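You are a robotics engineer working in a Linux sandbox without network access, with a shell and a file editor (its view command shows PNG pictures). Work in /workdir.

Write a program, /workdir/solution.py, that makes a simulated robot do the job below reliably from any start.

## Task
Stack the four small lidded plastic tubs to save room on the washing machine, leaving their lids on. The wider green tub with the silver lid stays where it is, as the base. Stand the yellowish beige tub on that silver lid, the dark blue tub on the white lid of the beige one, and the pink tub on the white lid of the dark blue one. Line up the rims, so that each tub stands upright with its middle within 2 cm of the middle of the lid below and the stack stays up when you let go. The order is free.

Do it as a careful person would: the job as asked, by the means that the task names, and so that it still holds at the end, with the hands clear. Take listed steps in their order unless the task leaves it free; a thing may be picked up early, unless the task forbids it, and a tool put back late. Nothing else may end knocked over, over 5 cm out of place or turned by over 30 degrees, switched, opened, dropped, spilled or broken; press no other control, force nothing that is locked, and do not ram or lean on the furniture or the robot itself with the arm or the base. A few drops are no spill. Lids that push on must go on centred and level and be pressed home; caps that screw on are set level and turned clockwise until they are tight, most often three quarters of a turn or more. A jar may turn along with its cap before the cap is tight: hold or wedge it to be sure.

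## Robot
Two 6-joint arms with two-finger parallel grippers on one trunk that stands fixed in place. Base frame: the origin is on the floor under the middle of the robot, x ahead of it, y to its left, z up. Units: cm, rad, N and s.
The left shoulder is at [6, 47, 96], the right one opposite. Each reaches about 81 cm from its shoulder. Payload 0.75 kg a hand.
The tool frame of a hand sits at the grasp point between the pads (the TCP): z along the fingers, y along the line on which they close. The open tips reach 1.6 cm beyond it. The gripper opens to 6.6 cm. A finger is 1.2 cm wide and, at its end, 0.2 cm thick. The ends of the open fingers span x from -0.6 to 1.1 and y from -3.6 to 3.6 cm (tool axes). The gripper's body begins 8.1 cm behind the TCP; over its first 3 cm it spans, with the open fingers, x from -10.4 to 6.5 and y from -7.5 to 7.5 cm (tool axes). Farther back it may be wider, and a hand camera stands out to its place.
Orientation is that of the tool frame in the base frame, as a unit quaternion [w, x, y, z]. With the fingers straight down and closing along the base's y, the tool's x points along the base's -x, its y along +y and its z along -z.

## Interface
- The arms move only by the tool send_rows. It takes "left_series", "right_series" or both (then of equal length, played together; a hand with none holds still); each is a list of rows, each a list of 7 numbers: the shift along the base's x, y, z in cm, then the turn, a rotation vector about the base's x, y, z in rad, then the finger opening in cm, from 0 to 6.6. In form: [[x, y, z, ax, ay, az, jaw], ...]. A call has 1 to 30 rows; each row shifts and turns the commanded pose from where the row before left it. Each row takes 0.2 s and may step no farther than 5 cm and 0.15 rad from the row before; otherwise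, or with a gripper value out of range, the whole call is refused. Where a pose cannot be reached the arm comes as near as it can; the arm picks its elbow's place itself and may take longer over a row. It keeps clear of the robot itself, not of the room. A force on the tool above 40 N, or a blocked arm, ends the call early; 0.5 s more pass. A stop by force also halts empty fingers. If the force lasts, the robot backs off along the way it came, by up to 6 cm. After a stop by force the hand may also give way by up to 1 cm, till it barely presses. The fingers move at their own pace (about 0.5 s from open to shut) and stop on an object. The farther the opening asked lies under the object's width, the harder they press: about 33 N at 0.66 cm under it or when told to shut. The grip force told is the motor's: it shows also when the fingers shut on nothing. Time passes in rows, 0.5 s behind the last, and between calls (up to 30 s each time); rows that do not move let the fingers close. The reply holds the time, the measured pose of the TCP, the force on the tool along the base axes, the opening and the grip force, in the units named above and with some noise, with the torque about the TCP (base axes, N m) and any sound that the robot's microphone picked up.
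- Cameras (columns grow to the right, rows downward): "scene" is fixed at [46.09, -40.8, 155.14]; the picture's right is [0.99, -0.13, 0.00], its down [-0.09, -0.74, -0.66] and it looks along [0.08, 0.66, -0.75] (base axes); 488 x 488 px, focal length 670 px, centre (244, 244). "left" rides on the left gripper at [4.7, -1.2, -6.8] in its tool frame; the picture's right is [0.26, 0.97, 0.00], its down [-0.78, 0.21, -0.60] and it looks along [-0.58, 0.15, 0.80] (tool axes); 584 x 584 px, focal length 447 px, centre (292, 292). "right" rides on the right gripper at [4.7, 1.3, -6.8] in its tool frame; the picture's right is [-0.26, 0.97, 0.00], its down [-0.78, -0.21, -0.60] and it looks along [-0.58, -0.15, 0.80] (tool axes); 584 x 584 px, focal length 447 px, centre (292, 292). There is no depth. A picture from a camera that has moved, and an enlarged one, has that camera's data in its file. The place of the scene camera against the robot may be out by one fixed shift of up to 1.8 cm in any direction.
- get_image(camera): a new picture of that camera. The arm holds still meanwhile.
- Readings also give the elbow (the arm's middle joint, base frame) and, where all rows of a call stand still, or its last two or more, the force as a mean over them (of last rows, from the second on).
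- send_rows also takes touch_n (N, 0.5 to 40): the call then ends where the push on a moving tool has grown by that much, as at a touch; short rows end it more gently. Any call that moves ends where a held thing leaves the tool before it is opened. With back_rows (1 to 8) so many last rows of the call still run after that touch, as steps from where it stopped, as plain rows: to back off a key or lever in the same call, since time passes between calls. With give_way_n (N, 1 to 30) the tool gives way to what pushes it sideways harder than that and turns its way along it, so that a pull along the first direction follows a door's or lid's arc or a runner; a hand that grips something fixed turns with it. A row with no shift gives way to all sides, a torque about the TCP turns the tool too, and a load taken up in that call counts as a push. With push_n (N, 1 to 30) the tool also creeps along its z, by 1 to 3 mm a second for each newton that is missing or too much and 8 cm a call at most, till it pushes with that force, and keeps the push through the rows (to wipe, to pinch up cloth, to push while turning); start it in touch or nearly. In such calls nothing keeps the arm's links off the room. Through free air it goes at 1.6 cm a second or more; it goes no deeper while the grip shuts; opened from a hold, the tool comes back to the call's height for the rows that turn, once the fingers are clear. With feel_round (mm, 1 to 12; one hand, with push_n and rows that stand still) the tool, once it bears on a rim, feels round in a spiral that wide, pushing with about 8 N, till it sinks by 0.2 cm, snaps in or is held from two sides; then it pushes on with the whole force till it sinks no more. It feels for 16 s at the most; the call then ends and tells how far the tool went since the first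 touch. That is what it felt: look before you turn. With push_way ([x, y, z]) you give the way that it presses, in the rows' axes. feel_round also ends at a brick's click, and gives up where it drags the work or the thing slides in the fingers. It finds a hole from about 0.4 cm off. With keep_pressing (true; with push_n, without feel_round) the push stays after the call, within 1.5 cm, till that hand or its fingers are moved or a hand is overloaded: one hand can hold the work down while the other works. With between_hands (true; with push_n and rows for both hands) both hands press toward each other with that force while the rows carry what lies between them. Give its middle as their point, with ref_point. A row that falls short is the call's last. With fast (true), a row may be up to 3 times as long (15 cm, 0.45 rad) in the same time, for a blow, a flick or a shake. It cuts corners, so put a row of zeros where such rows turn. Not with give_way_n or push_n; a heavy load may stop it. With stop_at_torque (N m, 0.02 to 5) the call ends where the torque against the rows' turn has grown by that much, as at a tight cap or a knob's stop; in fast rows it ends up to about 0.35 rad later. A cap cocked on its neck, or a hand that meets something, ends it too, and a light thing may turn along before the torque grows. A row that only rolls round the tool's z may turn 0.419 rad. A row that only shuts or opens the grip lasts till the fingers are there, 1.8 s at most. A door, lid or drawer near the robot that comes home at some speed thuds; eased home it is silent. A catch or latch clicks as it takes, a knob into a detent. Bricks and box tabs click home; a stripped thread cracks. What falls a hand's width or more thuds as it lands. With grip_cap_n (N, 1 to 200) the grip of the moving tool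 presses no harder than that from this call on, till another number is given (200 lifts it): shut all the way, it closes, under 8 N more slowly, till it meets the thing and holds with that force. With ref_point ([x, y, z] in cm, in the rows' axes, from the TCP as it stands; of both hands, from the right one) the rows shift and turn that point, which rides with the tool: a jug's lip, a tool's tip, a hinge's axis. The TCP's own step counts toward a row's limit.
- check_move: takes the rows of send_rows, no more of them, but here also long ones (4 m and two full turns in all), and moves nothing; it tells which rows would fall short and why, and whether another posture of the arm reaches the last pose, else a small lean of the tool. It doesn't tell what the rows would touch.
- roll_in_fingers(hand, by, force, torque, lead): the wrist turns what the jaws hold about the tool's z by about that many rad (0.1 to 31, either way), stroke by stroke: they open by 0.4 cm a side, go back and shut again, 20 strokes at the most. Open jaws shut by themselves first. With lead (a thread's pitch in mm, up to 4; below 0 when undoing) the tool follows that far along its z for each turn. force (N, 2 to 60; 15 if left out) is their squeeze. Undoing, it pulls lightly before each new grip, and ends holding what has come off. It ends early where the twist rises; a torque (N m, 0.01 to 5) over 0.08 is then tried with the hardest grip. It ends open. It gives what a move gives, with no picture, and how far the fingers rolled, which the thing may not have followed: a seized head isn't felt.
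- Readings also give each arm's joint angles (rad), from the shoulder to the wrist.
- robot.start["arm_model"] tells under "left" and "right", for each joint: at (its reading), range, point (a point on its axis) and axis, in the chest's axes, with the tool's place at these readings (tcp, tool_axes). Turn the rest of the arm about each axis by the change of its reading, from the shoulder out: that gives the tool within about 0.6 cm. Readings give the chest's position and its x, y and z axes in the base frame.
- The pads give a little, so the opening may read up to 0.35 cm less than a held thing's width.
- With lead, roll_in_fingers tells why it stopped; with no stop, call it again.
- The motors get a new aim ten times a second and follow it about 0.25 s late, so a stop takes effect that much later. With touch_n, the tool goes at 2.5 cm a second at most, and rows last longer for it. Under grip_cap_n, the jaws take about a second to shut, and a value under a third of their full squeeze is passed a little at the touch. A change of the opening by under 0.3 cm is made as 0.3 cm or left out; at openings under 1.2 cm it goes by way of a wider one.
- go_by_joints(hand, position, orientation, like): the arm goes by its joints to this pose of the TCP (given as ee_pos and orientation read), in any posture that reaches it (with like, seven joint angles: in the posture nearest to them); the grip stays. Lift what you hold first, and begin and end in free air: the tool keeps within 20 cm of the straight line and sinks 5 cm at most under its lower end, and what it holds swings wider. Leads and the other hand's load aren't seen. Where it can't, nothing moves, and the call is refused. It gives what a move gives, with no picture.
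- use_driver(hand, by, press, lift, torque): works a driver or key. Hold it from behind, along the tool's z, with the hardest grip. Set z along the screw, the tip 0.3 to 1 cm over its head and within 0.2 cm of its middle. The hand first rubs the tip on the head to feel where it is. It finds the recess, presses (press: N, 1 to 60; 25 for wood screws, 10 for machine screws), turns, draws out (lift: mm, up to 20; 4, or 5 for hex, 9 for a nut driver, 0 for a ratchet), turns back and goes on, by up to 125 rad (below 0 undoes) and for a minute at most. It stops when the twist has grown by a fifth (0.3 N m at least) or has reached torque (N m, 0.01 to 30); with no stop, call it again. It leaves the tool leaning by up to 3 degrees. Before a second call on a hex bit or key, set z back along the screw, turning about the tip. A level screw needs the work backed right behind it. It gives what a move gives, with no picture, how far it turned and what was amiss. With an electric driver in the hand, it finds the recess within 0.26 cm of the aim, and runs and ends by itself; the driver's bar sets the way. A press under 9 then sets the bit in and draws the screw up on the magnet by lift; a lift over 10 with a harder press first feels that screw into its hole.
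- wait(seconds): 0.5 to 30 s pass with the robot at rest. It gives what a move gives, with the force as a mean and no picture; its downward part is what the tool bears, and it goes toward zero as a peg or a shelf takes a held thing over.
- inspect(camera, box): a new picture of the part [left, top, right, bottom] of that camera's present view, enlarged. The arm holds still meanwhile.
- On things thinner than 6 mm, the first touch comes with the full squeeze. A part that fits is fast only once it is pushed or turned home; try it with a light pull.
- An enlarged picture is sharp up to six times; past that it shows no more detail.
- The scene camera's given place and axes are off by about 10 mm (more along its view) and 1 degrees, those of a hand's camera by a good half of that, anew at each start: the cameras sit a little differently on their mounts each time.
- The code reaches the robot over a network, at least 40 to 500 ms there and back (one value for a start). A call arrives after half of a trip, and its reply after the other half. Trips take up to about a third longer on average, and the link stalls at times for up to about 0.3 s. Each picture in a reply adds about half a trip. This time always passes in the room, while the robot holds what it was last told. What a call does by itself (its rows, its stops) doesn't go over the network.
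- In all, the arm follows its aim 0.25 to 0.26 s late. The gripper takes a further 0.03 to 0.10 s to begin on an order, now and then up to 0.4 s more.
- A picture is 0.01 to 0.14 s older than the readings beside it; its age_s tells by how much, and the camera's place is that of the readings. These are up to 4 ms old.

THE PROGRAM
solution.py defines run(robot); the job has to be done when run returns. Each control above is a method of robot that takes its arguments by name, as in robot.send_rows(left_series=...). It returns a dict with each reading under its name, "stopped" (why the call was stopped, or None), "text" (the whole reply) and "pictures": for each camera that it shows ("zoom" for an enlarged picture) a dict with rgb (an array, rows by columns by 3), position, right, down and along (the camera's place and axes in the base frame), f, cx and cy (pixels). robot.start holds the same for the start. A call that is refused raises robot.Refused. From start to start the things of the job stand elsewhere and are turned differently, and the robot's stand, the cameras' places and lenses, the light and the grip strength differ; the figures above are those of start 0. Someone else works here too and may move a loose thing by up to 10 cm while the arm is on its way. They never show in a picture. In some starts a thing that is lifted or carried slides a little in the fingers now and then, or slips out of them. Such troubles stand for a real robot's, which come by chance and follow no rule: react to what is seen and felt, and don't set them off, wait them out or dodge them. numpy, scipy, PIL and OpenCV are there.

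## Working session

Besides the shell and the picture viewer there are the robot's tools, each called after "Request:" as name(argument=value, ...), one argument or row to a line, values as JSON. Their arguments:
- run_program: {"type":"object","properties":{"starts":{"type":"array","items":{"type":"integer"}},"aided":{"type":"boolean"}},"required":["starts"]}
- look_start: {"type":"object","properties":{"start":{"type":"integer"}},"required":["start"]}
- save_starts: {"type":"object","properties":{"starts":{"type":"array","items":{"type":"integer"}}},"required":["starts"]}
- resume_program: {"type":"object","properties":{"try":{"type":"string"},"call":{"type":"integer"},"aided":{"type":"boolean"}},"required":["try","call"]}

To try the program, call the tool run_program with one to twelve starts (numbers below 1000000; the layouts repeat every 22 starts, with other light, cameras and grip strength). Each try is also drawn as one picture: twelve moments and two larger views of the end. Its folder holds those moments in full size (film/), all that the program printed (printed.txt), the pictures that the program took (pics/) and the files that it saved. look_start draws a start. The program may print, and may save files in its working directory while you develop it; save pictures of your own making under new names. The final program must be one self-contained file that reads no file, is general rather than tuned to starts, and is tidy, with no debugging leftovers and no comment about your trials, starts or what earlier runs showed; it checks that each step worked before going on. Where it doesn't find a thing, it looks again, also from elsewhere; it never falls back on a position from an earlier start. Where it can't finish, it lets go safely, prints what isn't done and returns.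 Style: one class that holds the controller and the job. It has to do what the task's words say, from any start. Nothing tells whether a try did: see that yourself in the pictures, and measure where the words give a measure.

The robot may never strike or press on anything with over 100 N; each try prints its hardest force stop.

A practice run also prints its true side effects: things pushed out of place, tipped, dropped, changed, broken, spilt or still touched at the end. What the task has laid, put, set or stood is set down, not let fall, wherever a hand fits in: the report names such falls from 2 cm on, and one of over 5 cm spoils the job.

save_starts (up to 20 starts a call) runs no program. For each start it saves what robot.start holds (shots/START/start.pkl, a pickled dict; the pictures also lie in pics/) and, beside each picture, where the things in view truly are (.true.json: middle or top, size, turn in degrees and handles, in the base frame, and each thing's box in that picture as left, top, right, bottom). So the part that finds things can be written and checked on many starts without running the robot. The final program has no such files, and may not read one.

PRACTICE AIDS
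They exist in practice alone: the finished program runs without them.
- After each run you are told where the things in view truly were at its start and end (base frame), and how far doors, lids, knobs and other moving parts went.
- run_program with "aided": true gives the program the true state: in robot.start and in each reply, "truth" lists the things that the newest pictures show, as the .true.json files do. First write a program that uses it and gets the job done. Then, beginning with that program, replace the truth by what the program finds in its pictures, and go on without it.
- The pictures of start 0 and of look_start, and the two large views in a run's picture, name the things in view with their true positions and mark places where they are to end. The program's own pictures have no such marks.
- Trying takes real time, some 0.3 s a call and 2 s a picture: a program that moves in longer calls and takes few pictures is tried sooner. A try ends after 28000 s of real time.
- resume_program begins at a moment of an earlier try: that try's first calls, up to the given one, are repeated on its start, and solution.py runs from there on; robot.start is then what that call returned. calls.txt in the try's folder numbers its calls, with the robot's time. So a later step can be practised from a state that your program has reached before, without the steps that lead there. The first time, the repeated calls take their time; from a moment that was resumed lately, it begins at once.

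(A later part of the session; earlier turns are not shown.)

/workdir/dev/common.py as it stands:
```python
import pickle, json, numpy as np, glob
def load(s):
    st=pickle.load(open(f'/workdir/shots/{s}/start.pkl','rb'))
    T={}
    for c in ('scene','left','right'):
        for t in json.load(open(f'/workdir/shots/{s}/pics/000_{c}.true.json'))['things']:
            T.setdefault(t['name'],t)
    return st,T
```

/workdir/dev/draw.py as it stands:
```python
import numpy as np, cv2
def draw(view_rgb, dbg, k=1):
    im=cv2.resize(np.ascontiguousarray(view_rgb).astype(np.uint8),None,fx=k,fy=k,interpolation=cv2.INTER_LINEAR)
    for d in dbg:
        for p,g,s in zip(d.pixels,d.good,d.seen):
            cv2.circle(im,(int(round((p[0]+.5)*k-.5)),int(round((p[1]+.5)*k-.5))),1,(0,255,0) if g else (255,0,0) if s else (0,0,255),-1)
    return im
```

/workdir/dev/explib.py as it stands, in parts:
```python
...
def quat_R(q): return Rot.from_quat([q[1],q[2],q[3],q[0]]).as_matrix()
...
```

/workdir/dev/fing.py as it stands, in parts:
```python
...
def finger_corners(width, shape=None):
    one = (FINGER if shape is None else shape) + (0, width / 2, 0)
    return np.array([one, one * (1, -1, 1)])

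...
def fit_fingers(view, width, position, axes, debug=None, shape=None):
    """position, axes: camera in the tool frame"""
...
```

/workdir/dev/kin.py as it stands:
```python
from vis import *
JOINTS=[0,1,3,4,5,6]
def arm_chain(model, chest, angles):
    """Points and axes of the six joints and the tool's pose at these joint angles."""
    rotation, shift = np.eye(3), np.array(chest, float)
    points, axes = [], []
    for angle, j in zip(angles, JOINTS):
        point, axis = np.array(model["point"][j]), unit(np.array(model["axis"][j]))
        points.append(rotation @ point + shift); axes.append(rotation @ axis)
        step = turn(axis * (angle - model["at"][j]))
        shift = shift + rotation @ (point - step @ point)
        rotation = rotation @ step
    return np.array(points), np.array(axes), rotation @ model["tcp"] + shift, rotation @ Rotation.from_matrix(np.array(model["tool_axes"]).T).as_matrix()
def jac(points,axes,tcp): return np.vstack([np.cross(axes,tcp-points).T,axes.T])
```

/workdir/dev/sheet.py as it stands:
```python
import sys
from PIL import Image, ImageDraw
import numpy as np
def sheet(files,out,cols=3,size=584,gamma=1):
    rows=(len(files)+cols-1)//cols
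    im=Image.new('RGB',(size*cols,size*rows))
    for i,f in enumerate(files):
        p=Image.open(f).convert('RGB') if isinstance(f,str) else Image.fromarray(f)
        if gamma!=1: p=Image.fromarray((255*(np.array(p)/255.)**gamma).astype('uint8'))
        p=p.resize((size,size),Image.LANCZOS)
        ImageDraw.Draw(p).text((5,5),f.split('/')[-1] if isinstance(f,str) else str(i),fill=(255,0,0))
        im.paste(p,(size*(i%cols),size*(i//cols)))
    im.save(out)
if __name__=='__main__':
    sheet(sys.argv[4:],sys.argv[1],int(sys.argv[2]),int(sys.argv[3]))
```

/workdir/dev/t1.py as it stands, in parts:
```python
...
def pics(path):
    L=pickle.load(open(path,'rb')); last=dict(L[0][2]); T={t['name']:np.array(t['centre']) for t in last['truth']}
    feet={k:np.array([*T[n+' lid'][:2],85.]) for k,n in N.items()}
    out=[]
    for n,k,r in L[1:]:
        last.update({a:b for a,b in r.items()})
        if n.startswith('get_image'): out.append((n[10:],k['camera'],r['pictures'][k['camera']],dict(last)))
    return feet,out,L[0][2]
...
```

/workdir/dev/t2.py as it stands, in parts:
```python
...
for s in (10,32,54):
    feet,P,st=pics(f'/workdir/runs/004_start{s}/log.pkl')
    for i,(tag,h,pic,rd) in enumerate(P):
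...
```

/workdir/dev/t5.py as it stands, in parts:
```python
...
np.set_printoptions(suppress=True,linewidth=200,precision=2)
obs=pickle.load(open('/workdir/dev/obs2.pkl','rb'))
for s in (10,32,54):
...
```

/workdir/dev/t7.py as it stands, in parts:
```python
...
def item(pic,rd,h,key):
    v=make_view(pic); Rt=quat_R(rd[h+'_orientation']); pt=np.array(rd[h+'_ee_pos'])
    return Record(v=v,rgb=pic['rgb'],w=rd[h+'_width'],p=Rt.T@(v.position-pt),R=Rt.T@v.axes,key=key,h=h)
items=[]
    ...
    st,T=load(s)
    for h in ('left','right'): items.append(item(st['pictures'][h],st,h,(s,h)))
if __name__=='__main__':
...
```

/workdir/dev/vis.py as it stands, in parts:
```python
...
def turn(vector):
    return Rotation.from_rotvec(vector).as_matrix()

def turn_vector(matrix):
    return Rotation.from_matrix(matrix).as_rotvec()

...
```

View /workdir/dev/a.png

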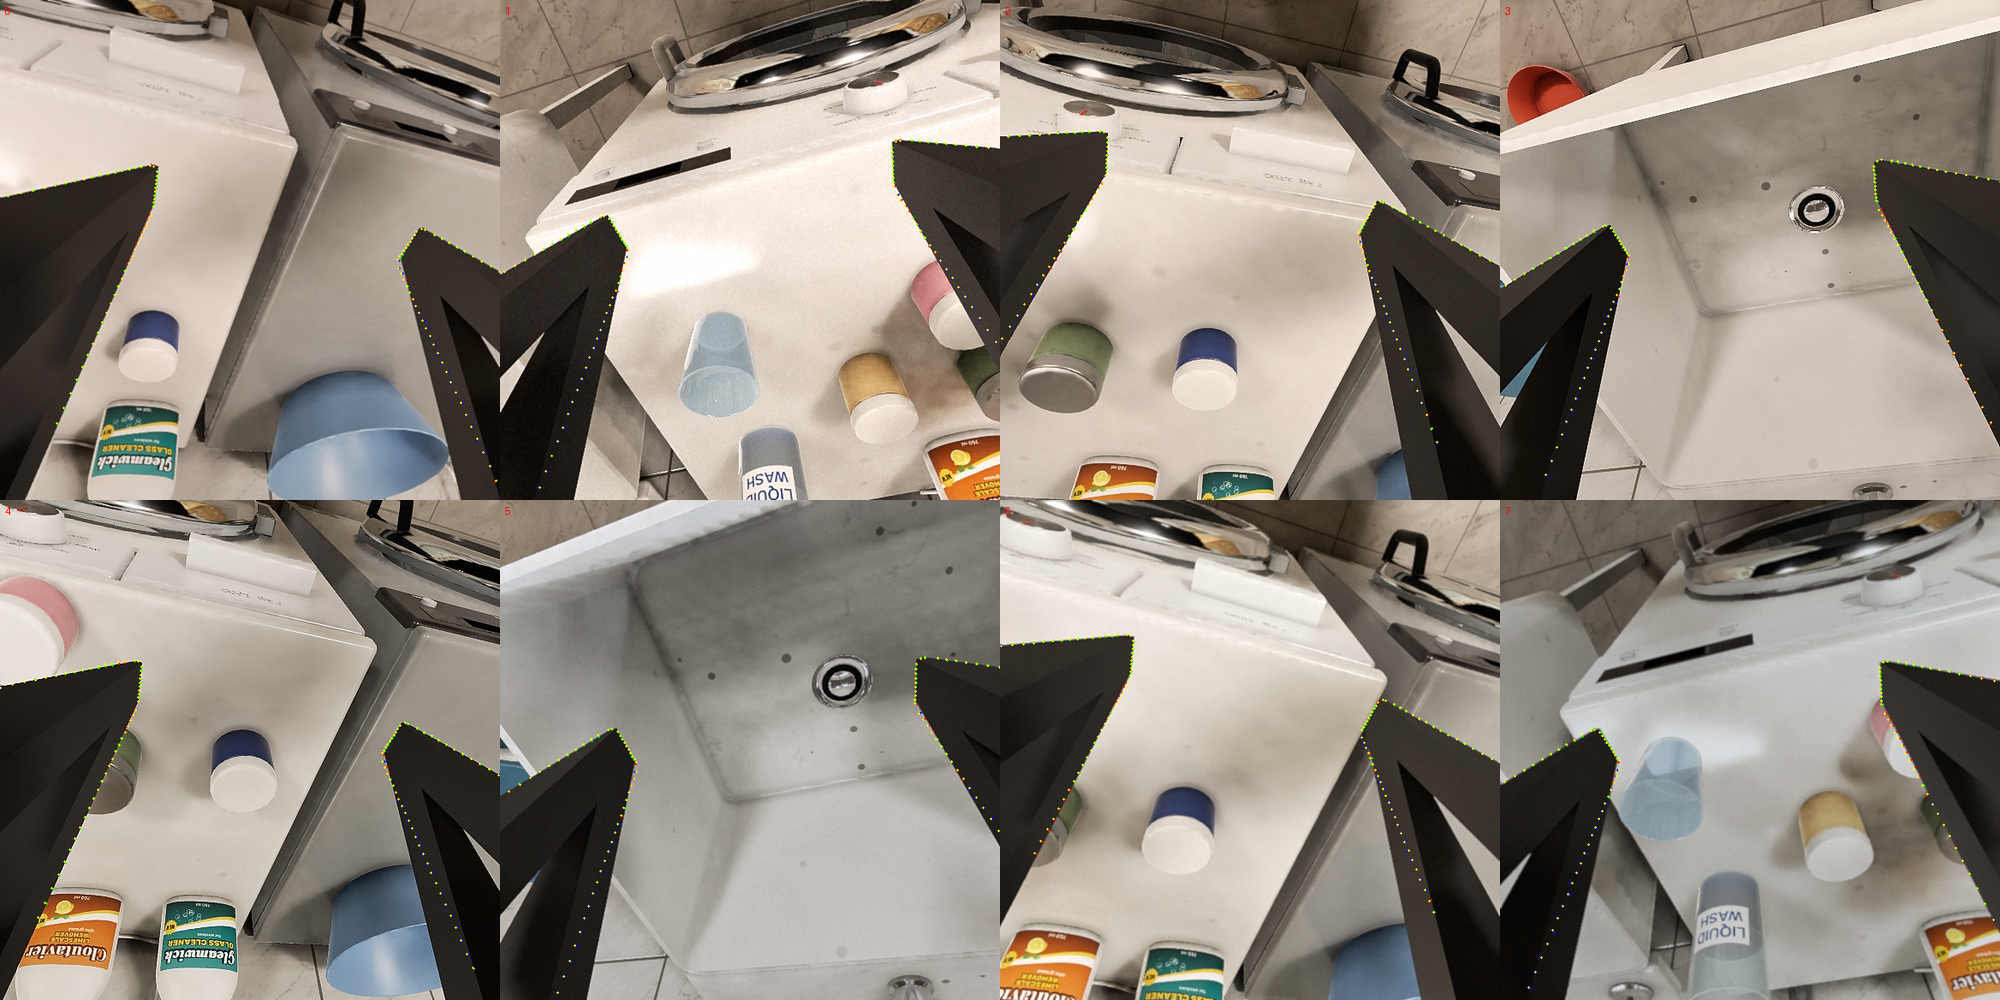

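```bash
cd /workdir; cat > dev/t8.py <<'EOF'
import sys,pickle; sys.path.insert(0,'/workdir/dev')
from t7 import *
from t1 import pics
import fing
NOM={h:(np.array([4.745,s*1.263,-6.81]),Rotation.from_matrix(np.mean([i.R for i in items if i.h==h],0)).as_matrix()) for h,s in (('left',-1),('right',1))}
L=pickle.load(open('/workdir/runs/003_start0/log.pkl','rb')); last=dict(L[0][2])
for n,k,r in L[1:]:
    last.update(r)
    if n.startswith('get_image') and k['camera']!='scene' and last[k['camera']+'_width']>4: items.append(item(r['pictures'][k['camera']],last,k['camera'],(0,k['camera']))); print(items[-1].p,items[-1].w)
obs=pickle.load(open('/workdir/dev/obs2.pkl','rb'))
for s in (10,32,54):
    feet,P,st=pics(f'/workdir/runs/004_start{s}/log.pkl')
    for i in (2,34): tag,h,pic,rd=P[i]; items.append(item(pic,rd,h,(s,h))); print(items[-1].p)
for it in items: it.p,it.R=NOM[it.h]
shape=np.array([[1.6, 2.4, -3.5], [0.7, 0.25, 1.5], [0.7, 0.0, 1.5], [-0.5, 0.0, 1.6], [-1.6, 0.0, -4.0]])
keys=sorted({it.key for it in items})
seg=np.tile(np.repeat(np.arange(4),(24,2,10,24)),2); fin=np.repeat([0,1],60)
def res(it,shape,x):
    p=it.p+x[:3]; R=it.R@turn(x[3:]); C=(finger_corners(it.w,shape)-p)@R
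    n=np.cross(C[it.fin,it.seg],C[it.fin,it.seg+1]); ray=np.c_[(it.pix-it.v.centre)/it.v.f,np.ones(len(it.pix))]
    return (n*ray).sum(1)/np.linalg.norm(n[:,:2],axis=1)*it.v.f
X={}
for rnd in range(5):
    for it in items:
        d=[]; f=fit_fingers(it.v,it.w,it.p,it.R,d,shape); d=d[0]; g=d.seen&(np.abs(d.error)<(12 if rnd<2 else 2)); it.pix,it.seg,it.fin=d.pixels[g],seg[g],fin[g]; it.q=f.edges
        X[it.key]=np.r_[f.position-it.p,turn_vector(it.R.T@f.axes)]
    for gn in range(4):
        n=15+6*len(keys); H=np.zeros((n,n)); b=np.zeros(n); E=[]
        for it in items:
            k=15+6*keys.index(it.key); x=X[it.key]; e=res(it,shape,x); E.append(e)
            J=np.column_stack([(res(it,shape+1e-5*np.eye(15)[j].reshape(5,3),x)-e)/1e-5 for j in range(15)]+[(res(it,shape,x+1e-6*np.eye(6)[j])-e)/1e-6 for j in range(6)])
            w=1/(1+(e/.6)**2)/1.0; idx=np.r_[0:15,k:k+6]; H[np.ix_(idx,idx)]+=J.T@(J*w[:,None]); b[idx]-=J.T@(w*e)
        for i,key in enumerate(keys):
            k=15+6*i; pr=np.array([.5**-2]*3+[.007**-2]*3); H[k:k+6,k:k+6]+=np.diag(pr); b[k:k+6]-=pr*X[key]
        H[:15,:15]+=np.eye(15)*1e-2; H[2,2]+=1e6; H[14,14]+=1e6
        dx=np.linalg.solve(H,b); shape=shape+dx[:15].reshape(5,3)
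        for i,key in enumerate(keys): X[key]=X[key]+dx[15+6*i:21+6*i]
    print(rnd,'rms',np.concatenate(E).std().round(2),'q',np.percentile([it.q for it in items],[0,10,50]),shape.round(3).tolist())
A=np.array(list(X.values())); print('mean',A.mean(0),'std',A[:,:3].std(0),np.degrees(A[:,3:].std(0)),'max',np.abs(A[:,:3]).max(0))
for s in (10,32,54):
    for h in NOM: print(s,h,X[s,h][:3],np.degrees(NOM[h][1]@X[s,h][3:]))
print('sd shape',np.sqrt(np.diag(np.linalg.inv(H))[:15]))
EOF
time python3 dev/t8.py
```

```text
[ 4.711 -1.283 -6.827] 6.61
[ 4.71  -1.252 -6.804] 5.02
[ 4.712 -1.273 -6.815] 6.57
[ 4.822  1.084 -6.846] 6.61
[ 4.826  1.105 -6.809] 5.02
[ 4.789  1.073 -6.844] 6.57
[ 4.715 -1.28  -6.753] 6.57
[ 4.731 -1.224 -6.806]
[ 4.763  1.108 -6.755]
[ 4.776 -1.261 -6.808]
[ 4.808  1.352 -6.86 ]
[ 4.722 -1.275 -6.796]
[ 4.857  1.218 -6.895]
0 rms 0.96 q [0.354 0.497 0.598] [[1.927, 2.215, -3.5], [0.986, 0.227, 1.123], [0.988, -0.021, 1.288], [-0.053, -0.048, 1.216], [-1.793, 0.397, -4.0]]
1 rms 0.25 q [0.552 0.762 0.798] [[1.934, 2.189, -3.5], [0.945, 0.175, 1.289], [0.96, -0.013, 1.384], [-0.048, -0.034, 1.337], [-1.924, 0.473, -4.0]]
2 rms 0.53 q [0.866 0.929 0.99 ] [[1.93, 2.202, -3.5], [0.901, 0.095, 1.484], [1.007, -0.038, 1.299], [-0.015, -0.05, 1.282], [-1.902, 0.467, -4.0]]
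3 rms 0.21 q [0.823 0.905 0.957] [[1.937, 2.178, -3.5], [0.949, 0.143, 1.308], [0.958, -0.028, 1.324], [-0.02, -0.046, 1.292], [-1.895, 0.465, -4.0]]
4 rms 0.21 q [0.856 0.926 1.   ] [[1.94, 2.17, -3.5], [0.951, 0.114, 1.331], [0.94, -0.023, 1.338], [-0.023, -0.043, 1.3], [-1.892, 0.464, -4.0]]
mean [ 0.    -0.023  0.    -0.    -0.001 -0.   ] std [0.416 0.333 0.518] [0.29  0.279 0.323] max [0.974 0.877 1.032]
10 left [-0.16   0.258  0.395] [ 0.024  0.034 -0.165]
10 right [-0.367 -0.029  0.435] [ 0.415  0.249 -0.235]
32 left [ 0.694 -0.462 -0.126] [ 0.283 -0.115 -0.312]
32 right [-0.55   0.232  0.951] [-0.008  0.115 -0.003]
54 left [-0.108 -0.532  0.808] [ 0.063  0.212 -0.222]
54 right [-0.065 -0.166 -0.694] [-0.573  0.503 -0.065]
sd shape [0.057 0.039 0.001 0.057 0.011 0.062 0.057 0.009 0.06  0.057 0.008 0.059 0.062 0.012 0.001]
real	0m21.583s
user	0m20.598s
sys	0m1.246s
```

```bash
cd /workdir; cat > dev/t9.py <<'EOF'
import sys,pickle; sys.path.insert(0,'/workdir/dev')
from kin import *
from explib import quat_R
from t1 import pics
from common import load
np.set_printoptions(suppress=True,linewidth=200,precision=3)
for s in (10,32):
    feet,P,st=pics(f'/workdir/runs/004_start{s}/log.pkl')
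    for i in (0,2,7,9,18,24,29,32,34,39,41,50,56,61):
        tag,h,pic,rd=P[i]; Rt=quat_R(rd[h+'_orientation']); pt=np.array(rd[h+'_ee_pos'])
        q=np.array(rd[h+'_joint angles'])[JOINTS]; _,_,tcp,Rk=arm_chain(st['arm_model'][h],[0,0,96],q)
        Rc=np.column_stack([pic[k] for k in ('right','down','along')])
        print(s,h,tag,Rt.T@(pic['position']-pt),Rk.T@(pic['position']-tcp),tcp-pt,np.degrees(turn_vector(Rk@Rt.T)),(Rt.T@Rc)[:,2],pic['age_s'])
for s in range(0,12):
    st,T=load(s); o=[]
    for h in ('left','right'):
        pic=st['pictures'][h]; o.append(quat_R(st[h+'_orientation']).T@(pic['position']-st[h+'_ee_pos']))
    print(s,*o)
EOF
python3 dev/t9.py
```

```text
10 left view0 [ 4.705 -1.224 -6.828] [ 4.714 -1.195 -6.854] [-0.028 -0.016 -0.041] [ 0.129  0.128 -0.031] [-0.575  0.154  0.803] 0.041
10 left view30 [ 4.731 -1.224 -6.806] [ 4.702 -1.242 -6.791] [-0.018  0.035 -0.009] [ 0.054  0.041 -0.032] [-0.577  0.153  0.802] 0.03
10 left roll+ [ 4.704 -1.271 -6.848] [ 4.697 -1.24  -6.827] [-0.033 -0.012  0.02 ] [ 0.036 -0.062 -0.072] [-0.577  0.155  0.802] 0.029
10 left roll- [ 4.748 -1.252 -6.783] [ 4.717 -1.288 -6.837] [-0.     0.036 -0.062] [ 0.007 -0.012  0.005] [-0.579  0.153  0.801] 0.025
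10 left blue30_6.5 [ 4.716 -1.282 -6.797] [ 4.694 -1.294 -6.86 ] [ 0.014 -0.003 -0.066] [ 0.084 -0.04  -0.094] [-0.579  0.153  0.801] 0.023
10 left blue45_6.5 [ 4.706 -1.271 -6.777] [ 4.658 -1.223 -6.784] [-0.06  -0.039 -0.05 ] [ 0.069  0.07  -0.12 ] [-0.578  0.153  0.802] 0.043
10 left green_8 [ 4.683 -1.253 -6.803] [ 4.678 -1.295 -6.799] [ 0.028  0.045 -0.021] [0.081 0.108 0.072] [-0.576  0.153  0.803] 0.036
10 right view0 [ 4.722  1.109 -6.781] [ 4.734  1.108 -6.823] [ 0.008  0.016 -0.039] [ 0.06  -0.007  0.002] [-0.579 -0.153  0.801] 0.052
10 right view30 [ 4.763  1.108 -6.755] [ 4.75   1.066 -6.738] [-0.045  0.027  0.02 ] [ 0.078 -0.043  0.065] [-0.579 -0.153  0.801] 0.051
10 right roll+ [ 4.68   1.118 -6.827] [ 4.681  1.171 -6.817] [ 0.031 -0.032  0.018] [ 0.039 -0.105  0.107] [-0.579 -0.151  0.801] 0.037
10 right roll- [ 4.78   1.119 -6.827] [ 4.761  1.114 -6.888] [-0.021  0.01  -0.067] [0.023 0.08  0.122] [-0.578 -0.152  0.802] 0.029
10 right beige30_6.5 [ 4.712  1.137 -6.768] [ 4.715  1.168 -6.764] [ 0.025 -0.031  0.01 ] [-0.012 -0.047 -0.051] [-0.578 -0.153  0.801] 0.033
10 right beige45_6.5 [ 4.693  1.126 -6.761] [ 4.681  1.122 -6.761] [-0.009 -0.004 -0.009] [-0.022 -0.007 -0.007] [-0.579 -0.153  0.801] 0.043
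10 right green_8 [ 4.71   1.11  -6.785] [ 4.722  1.064 -6.789] [-0.025  0.041  0.024] [ 0.053 -0.097  0.002] [-0.58  -0.154  0.8  ] 0.03
32 left view0 [ 4.748 -1.271 -6.829] [ 4.734 -1.306 -6.826] [0.016 0.037 0.004] [ 0.039 -0.048 -0.046] [-0.578  0.152  0.802] 0.034
32 left view30 [ 4.776 -1.261 -6.808] [ 4.787 -1.27  -6.803] [0.014 0.002 0.014] [-0.036 -0.027  0.014] [-0.577  0.153  0.802] 0.047
32 left roll+ [ 4.747 -1.247 -6.823] [ 4.742 -1.235 -6.891] [-0.024 -0.021 -0.085] [ 0.07   0.136 -0.145] [-0.578  0.152  0.802] 0.039
32 left roll- [ 4.763 -1.28  -6.824] [ 4.801 -1.297 -6.812] [0.042 0.019 0.018] [-0.03   0.023  0.189] [-0.577  0.154  0.802] 0.032
32 left blue30_6.5 [ 4.74  -1.276 -6.822] [ 4.753 -1.322 -6.849] [ 0.043  0.028 -0.022] [ 0.08   0.001 -0.022] [-0.577  0.152  0.802] 0.021
32 left blue45_6.5 [ 4.73  -1.257 -6.826] [ 4.771 -1.201 -6.793] [-0.029 -0.061  0.053] [-0.034  0.017 -0.069] [-0.576  0.153  0.803] 0.028
32 left green_8 [ 4.737 -1.253 -6.801] [ 4.82  -1.321 -6.772] [0.058 0.024 0.095] [-0.015 -0.08  -0.082] [-0.577  0.151  0.803] 0.038
32 right view0 [ 4.816  1.353 -6.805] [ 4.84   1.338 -6.833] [-0.006  0.014 -0.04 ] [-0.078  0.118 -0.049] [-0.575 -0.153  0.803] 0.019
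32 right view30 [ 4.808  1.352 -6.86 ] [ 4.792  1.362 -6.829] [-0.009 -0.031  0.022] [ 0.022 -0.004 -0.052] [-0.577 -0.153  0.802] 0.032
32 right roll+ [ 4.861  1.347 -6.835] [ 4.869  1.363 -6.89 ] [ 0.029 -0.022 -0.058] [-0.147 -0.01  -0.066] [-0.577 -0.154  0.802] 0.041
32 right roll- [ 4.802  1.372 -6.832] [ 4.806  1.383 -6.809] [ 0.014 -0.01   0.026] [ 0.016 -0.008 -0.071] [-0.576 -0.152  0.803] 0.021
32 right beige30_6.5 [ 4.796  1.332 -6.857] [ 4.797  1.38  -6.826] [ 0.021 -0.063  0.022] [ 0.014  0.063 -0.139] [-0.576 -0.153  0.803] 0.037
32 right beige45_6.5 [ 4.817  1.344 -6.853] [ 4.773  1.26  -6.876] [-0.064  0.058 -0.053] [-0.041  0.017  0.009] [-0.577 -0.153  0.802] 0.044
32 right green_8 [ 4.784  1.322 -6.883] [ 4.847  1.381 -6.876] [ 0.072 -0.035  0.058] [ 0.063  0.023 -0.118] [-0.575 -0.153  0.804] 0.03
0 [ 4.711 -1.272 -6.815] [ 4.669  1.101 -6.843]
1 [ 4.769 -1.227 -6.847] [ 4.842  1.366 -6.806]
2 [ 4.752 -1.275 -6.813] [ 4.715  1.142 -6.81 ]
3 [ 4.742 -1.255 -6.822] [ 4.619  1.168 -6.82 ]
4 [ 4.765 -1.272 -6.835] [ 4.881  1.265 -6.821]
5 [ 4.739 -1.215 -6.822] [ 4.65   1.331 -6.787]
6 [ 4.748 -1.274 -6.84 ] [ 4.788  1.413 -6.81 ]
7 [ 4.755 -1.242 -6.825] [ 4.596  1.3   -6.836]
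8 [ 4.775 -1.259 -6.85 ] [ 4.923  1.168 -6.813]
9 [ 4.745 -1.235 -6.842] [ 4.738  1.451 -6.836]
10 [ 4.732 -1.255 -6.833] [ 4.652  1.171 -6.785]
11 [ 4.748 -1.272 -6.785] [ 4.704  1.332 -6.786]
```

```bash
cd /workdir; ls; ls dev; cat dev/vis.py
```

```text
dev
pics
runs
shots
solution.py
start0
a.png
common.py
draw.py
explib.py
fing.py
grip.png
kin.py
obs.pkl
obs2.pkl
sheet.py
sheet0.png
sheet1.png
sheetL.png
t1.py
t2.py
t3.py
t4.py
t5.py
t6.py
t7.py
t8.py
t9.py
vis.py
from types import SimpleNamespace as Record
import cv2
import numpy as np
from scipy.spatial.transform import Rotation

UP = np.array([0.0, 0.0, 1.0])
TUBS = {
    "green": Record(radius=3.5, body=4.0, height=5.5, hue=-104.0, shade=(0.12, 0.95)),
    "beige": Record(radius=3.0, body=5.0, height=6.5, hue=-62.0, shade=(0.2, 1.4)),
    "blue": Record(radius=3.0, body=4.0, height=5.5, hue=105.0, shade=(0.03, 0.65)),
    "pink": Record(radius=3.0, body=4.0, height=5.5, hue=4.0, shade=(0.2, 1.5)),
}
SHAPE = dict(foot=0.31, lid=0.026, skirt=0.117, top=0.31, wall=-0.037, height=-0.06)
FOOT, WALL, SKIRT, LID = range(4)

def unit(v):
    return v / np.linalg.norm(v, axis=-1, keepdims=True)

def turn(vector):
    return Rotation.from_rotvec(vector).as_matrix()

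def turn_vector(matrix):
    return Rotation.from_matrix(matrix).as_rotvec()

def skew(v):
    return np.array([[0, -v[2], v[1]], [v[2], 0, -v[0]], [-v[1], v[0], 0.0]])

def sample(image, pixels):
    flat = pixels.reshape(-1, pixels.shape[-2], 2).astype(np.float32)
    values = cv2.remap(image, flat, None, cv2.INTER_LINEAR, borderMode=cv2.BORDER_REPLICATE)
    return values.reshape(pixels.shape[:-1] + image.shape[2:])

def project(view, points):
    return points[..., :2] / np.maximum(points[..., 2:], 0.5) * view.f + view.centre

def make_view(picture):
    rgb = np.asarray(picture["rgb"], np.float32)
    logs = np.log(cv2.GaussianBlur(rgb, (0, 0), 1.0) + 4.0)
    chroma = logs[..., [0, 2]] - logs[..., [1]]
    grey = np.exp(logs).mean(axis=2)
    few, level = chroma[::4, ::4], grey[::4, ::4]
    pale = (level > np.percentile(level, 60)) & (np.linalg.norm(few, axis=2) < 0.28)
    if pale.sum() > 200:
        chroma = chroma - np.median(few[pale], axis=0)
    axes = np.column_stack([picture[k] for k in ("right", "down", "along")])
    return Record(
        rgb=cv2.GaussianBlur(rgb, (0, 0), 0.7), f=float(picture["f"]),
        centre=np.array([picture["cx"], picture["cy"]]) - 0.5,
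        position=np.array(picture["position"], float), axes=Rotation.from_matrix(axes).as_matrix(),
        hue=np.degrees(np.arctan2(chroma[..., 1], chroma[..., 0])), vivid=np.linalg.norm(chroma, axis=2),
        shade=grey / np.percentile(level, 85), free=np.ones(grey.shape, np.float32), colours={})

def colour_map(view, name):
    if name not in view.colours:
        tub = TUBS[name]
        off = np.abs((view.hue - tub.hue + 180) % 360 - 180)
        view.colours[name] = (np.clip((27 - off) / 12, 0, 1) * np.clip((view.vivid - 0.08) / 0.09, 0, 1)
                              * np.clip((1.25 - view.vivid) / 0.3, 0, 1)
                              * (view.shade > tub.shade[0]) * (view.shade < tub.shade[1])).astype(np.float32)
    return view.colours[name]

def visible(view, pixels, margin=3):
    size = np.array(view.free.shape[::-1])
    inside = ((pixels > margin) & (pixels < size - 1 - margin)).all(axis=-1)
    return inside & (sample(view.free, pixels) > 0.99)

def tub_frame(foot, axis):
    height = -foot @ axis
    across = -foot - height * axis
    distance = max(np.linalg.norm(across), 1e-6)
    return across / distance, np.cross(axis, across / distance), distance, height

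def tub_outline(name, foot, axis):
    tub = TUBS[name]
    radius = tub.radius + SHAPE['wall']
    lid_radius, skirt, top = tub.radius + SHAPE['lid'], tub.body + SHAPE['skirt'], tub.height + SHAPE['height']
    near, side, distance, height = tub_frame(foot, axis)
    angles = np.linspace(-np.pi, np.pi, 72, endpoint=False)
    out = np.outer(np.cos(angles), near) + np.outer(np.sin(angles), side)
    parts = []
    for kind, r, z, bend, way in ((FOOT, radius, SHAPE['foot'], SHAPE['foot'], -1), (LID, lid_radius, top - SHAPE['top'], SHAPE['top'], 1)):
        a, b = r - bend - distance * np.cos(angles), z - height
        for sign in (-1, 1):
            slope = np.arctan2(b, a) + sign * np.arccos(np.clip(-bend / np.hypot(a, b), -1, 1))
            keep = (np.cos(slope) > 0) & (way * np.sin(slope) > 0)
            normals = (np.cos(slope)[:, None] * out + np.outer(np.sin(slope), axis))[keep]
            parts.append((foot + z * axis + (r - bend) * out[keep] + bend * normals, normals, kind))
    points = (foot + skirt * axis + lid_radius * out)[distance * np.cos(angles) > lid_radius + 0.1 * distance]
    normals = unit(np.cross(np.cross(axis, points - foot), points))
    parts.append((points, normals * np.sign(normals @ axis)[:, None], SKIRT))
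    for kind, r, levels in ((WALL, radius, np.linspace(0.5, tub.body - 0.3, 14)), (LID, lid_radius, np.linspace(skirt + 0.2, top - 0.4, 4))):
        if distance > r:
            for sign in (-1, 1):
                normal = r / distance * near + sign * np.sqrt(1 - (r / distance) ** 2) * side
                parts.append((foot + r * normal + np.outer(levels, axis), np.tile(normal, (len(levels), 1)), kind))
    points, normals = (np.vstack([part[i] for part in parts]) for i in (0, 1))
    kinds = np.concatenate([np.full(len(part[0]), part[2]) for part in parts])
    ahead = points[:, 2] > 1.0
    return points[ahead], normals[ahead], kinds[ahead]

def tub_face(name, foot, axis):
    tub = TUBS[name]
    near, side, distance, _ = tub_frame(foot, axis)
    angles = np.linspace(-0.85, 0.85, 13) * np.arccos(min(tub.radius / distance, 0.9))
    out = np.outer(np.cos(angles), near) + np.outer(np.sin(angles), side)
    levels = np.linspace(0.5, tub.body - 0.4, 6)
    return (foot + tub.radius * out[:, None] + levels[:, None] * axis).reshape(-1, 3)

def colour_search(view, name, foot, axis, reach, scales=(0.85, 0.92, 1.0, 1.08, 1.17)):
    """Shift and scale the outline by up to reach (cm) to where it best encloses the tub's colour."""
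    colour = colour_map(view, name)
    middle = foot + axis * TUBS[name].body / 2
    size = view.f / middle[2]
    points, normals, kinds = tub_outline(name, foot, axis)
    body = kinds != LID
    if body.sum() < 10:
        return foot, 0.0
    step = 0.3 * size * unit(normals[body, :2])
    rim = project(view, points[body])
    inner = np.vstack([project(view, tub_face(name, foot, axis)), rim - step])
    outer = np.vstack([rim + step, rim + 2.5 * step])
    anchor = project(view, middle)
    best = (-1.0, np.zeros(2), 1.0)
    for span in (reach, reach / 4):
        grid = np.linspace(-span, span, 11) * size
        shifts = best[1] + np.stack(np.meshgrid(grid, grid), axis=-1).reshape(-1, 2)
        for scale in scales:
            means = []
            for pixels, floor in ((inner, 0.4), (outer, 0.2)):
                moved = anchor + (pixels - anchor) * scale + shifts[:, None]
                seen = visible(view, moved)
                means.append((sample(colour, moved) * seen).sum(axis=1) / np.maximum(seen.sum(axis=1), floor * len(pixels)))
            scores = means[0] - means[1]
            if scores.max() > best[0]:
                best = (scores.max(), shifts[scores.argmax()], scale)
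    ray = np.append((anchor + best[1] - view.centre) / view.f, 1.0)
    return ray * middle[2] / best[2] - axis * TUBS[name].body / 2, best[0]

def peak_offsets(response, offsets):
    index = np.clip(response.argmax(axis=1), 1, len(offsets) - 2)
    low, mid, high = (response[np.arange(len(index)), index + k] for k in (-1, 0, 1))
    fine = np.clip(0.5 * (low - high) / np.minimum(low - 2 * mid + high, -1e-6), -1, 1)
    return offsets[index] + fine * (offsets[1] - offsets[0]), index

def edge_rows(view, points, normals, pivot):
    gain = view.f / points[:, 2] / np.linalg.norm(normals[:, :2], axis=1)
    return np.hstack([normals, np.cross(points - pivot, normals)]) * gain[:, None]

def fit_tub(view, name, foot, axis, tilt_spread=0.1, debug=None):
    colour = colour_map(view, name)
    half = TUBS[name].height / 2
    middle, first_axis = foot + half * axis, axis
    first_middle = middle
    size = view.f / middle[2]
    coarse = [max(0.5 * size, 4)] * 3 + [max(0.25 * size, 3)] * 2
    fine = [max(0.15 * size, 2.5)] * 2 + [max(0.08 * size, 2.0)] * 2 + [1.5] * 3
    for stage, width in enumerate(coarse + fine):
        points, normals, kinds = tub_outline(name, middle - half * axis, axis)
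        if len(points) < 20:
            return None
        pixels, across = project(view, points), unit(normals[:, :2])
        offsets = np.linspace(-2, 2, 21) * width
        line = pixels[:, None] + offsets[:, None] * across[:, None]
        band = across[:, None] * max(0.1 * size, 1.5)
        step = sum(sample(colour, line - k * band) - sample(colour, line + k * band) for k in (0.5, 1.5)) / 2
        seen = visible(view, pixels[:, None] + np.array([-1, 0, 1])[:, None] * across[:, None] * width).all(axis=1)
        if stage < len(coarse):
            strength = np.clip(step, 0, 1) * (kinds != LID)[:, None]
            weight_of = strength
        else:
            along = across[:, None, ::-1] * (1, -1)
            change = sum(sample(view.rgb, line + across[:, None] + k * along) - sample(view.rgb, line - across[:, None] + k * along) for k in (-1.5, 0, 1.5)) / 3
            change = np.linalg.norm(change, axis=2)
            weight_of = change / (change + 15)
            strength = np.sqrt(change) * np.where((kinds == LID)[:, None], 1, 0.5 + np.clip(step, 0, 0.5))
        found, index = peak_offsets(strength * np.exp(-0.25 * (offsets / width) ** 2), offsets)
        if stage >= len(coarse):
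            local = np.abs(np.arange(len(offsets)) - index[:, None]) <= 2
            found, index = peak_offsets(change * (np.abs(np.arange(len(offsets)) - index[:, None]) <= 2) * (np.abs(np.arange(len(offsets)) - index[:, None]) <= 2), offsets)
        clarity = weight_of[np.arange(len(index)), index] * seen
        rows = edge_rows(view, points, normals, middle)
        noise = max(width / 2, 0.8)
        prior = np.diag([1 / 9.0] * 3 + [tilt_spread ** -2] * 3)
        drift = np.concatenate([middle - first_middle, np.cross(first_axis, axis)])
        move = np.zeros(6)
        for _ in range(4):
            weight = clarity ** 2 / (1 + ((found - rows @ move) / (0.5 * width)) ** 2) ** 2 / noise ** 2
            information = rows.T @ (rows * weight[:, None])
            move = np.linalg.solve(information + prior, rows.T @ (weight * found) - prior @ drift)
        middle, axis = middle + move[:3], turn(move[3:]) @ axis
        if middle[2] < 3:
            return None
    error = found - rows @ move
    good = (np.abs(error) < max(1.2, 0.03 * size)) & (clarity > 0.25)
    face = project(view, tub_face(name, middle - half * axis, axis))[None]
    face_seen = visible(view, face)
    body = kinds != LID
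    fit = Record(name=name, middle=middle, axis=axis, information=information,
                 seen=seen[body].mean() if body.any() else 0, edges=good[body].sum() / max(seen[body].sum(), 1),
                 lid=good[~body].sum() / max(seen[~body].sum(), 1),
                 colour=(sample(colour, face) * face_seen).sum() / max(face_seen.sum(), 1),
                 pull=rows.T @ (weight * error))
    if debug is not None:
        debug.append(Record(points=points, normals=normals, kinds=kinds, pixels=pixels + found[:, None] * across, good=good, seen=seen, error=error, weight=weight))
    return fit
```

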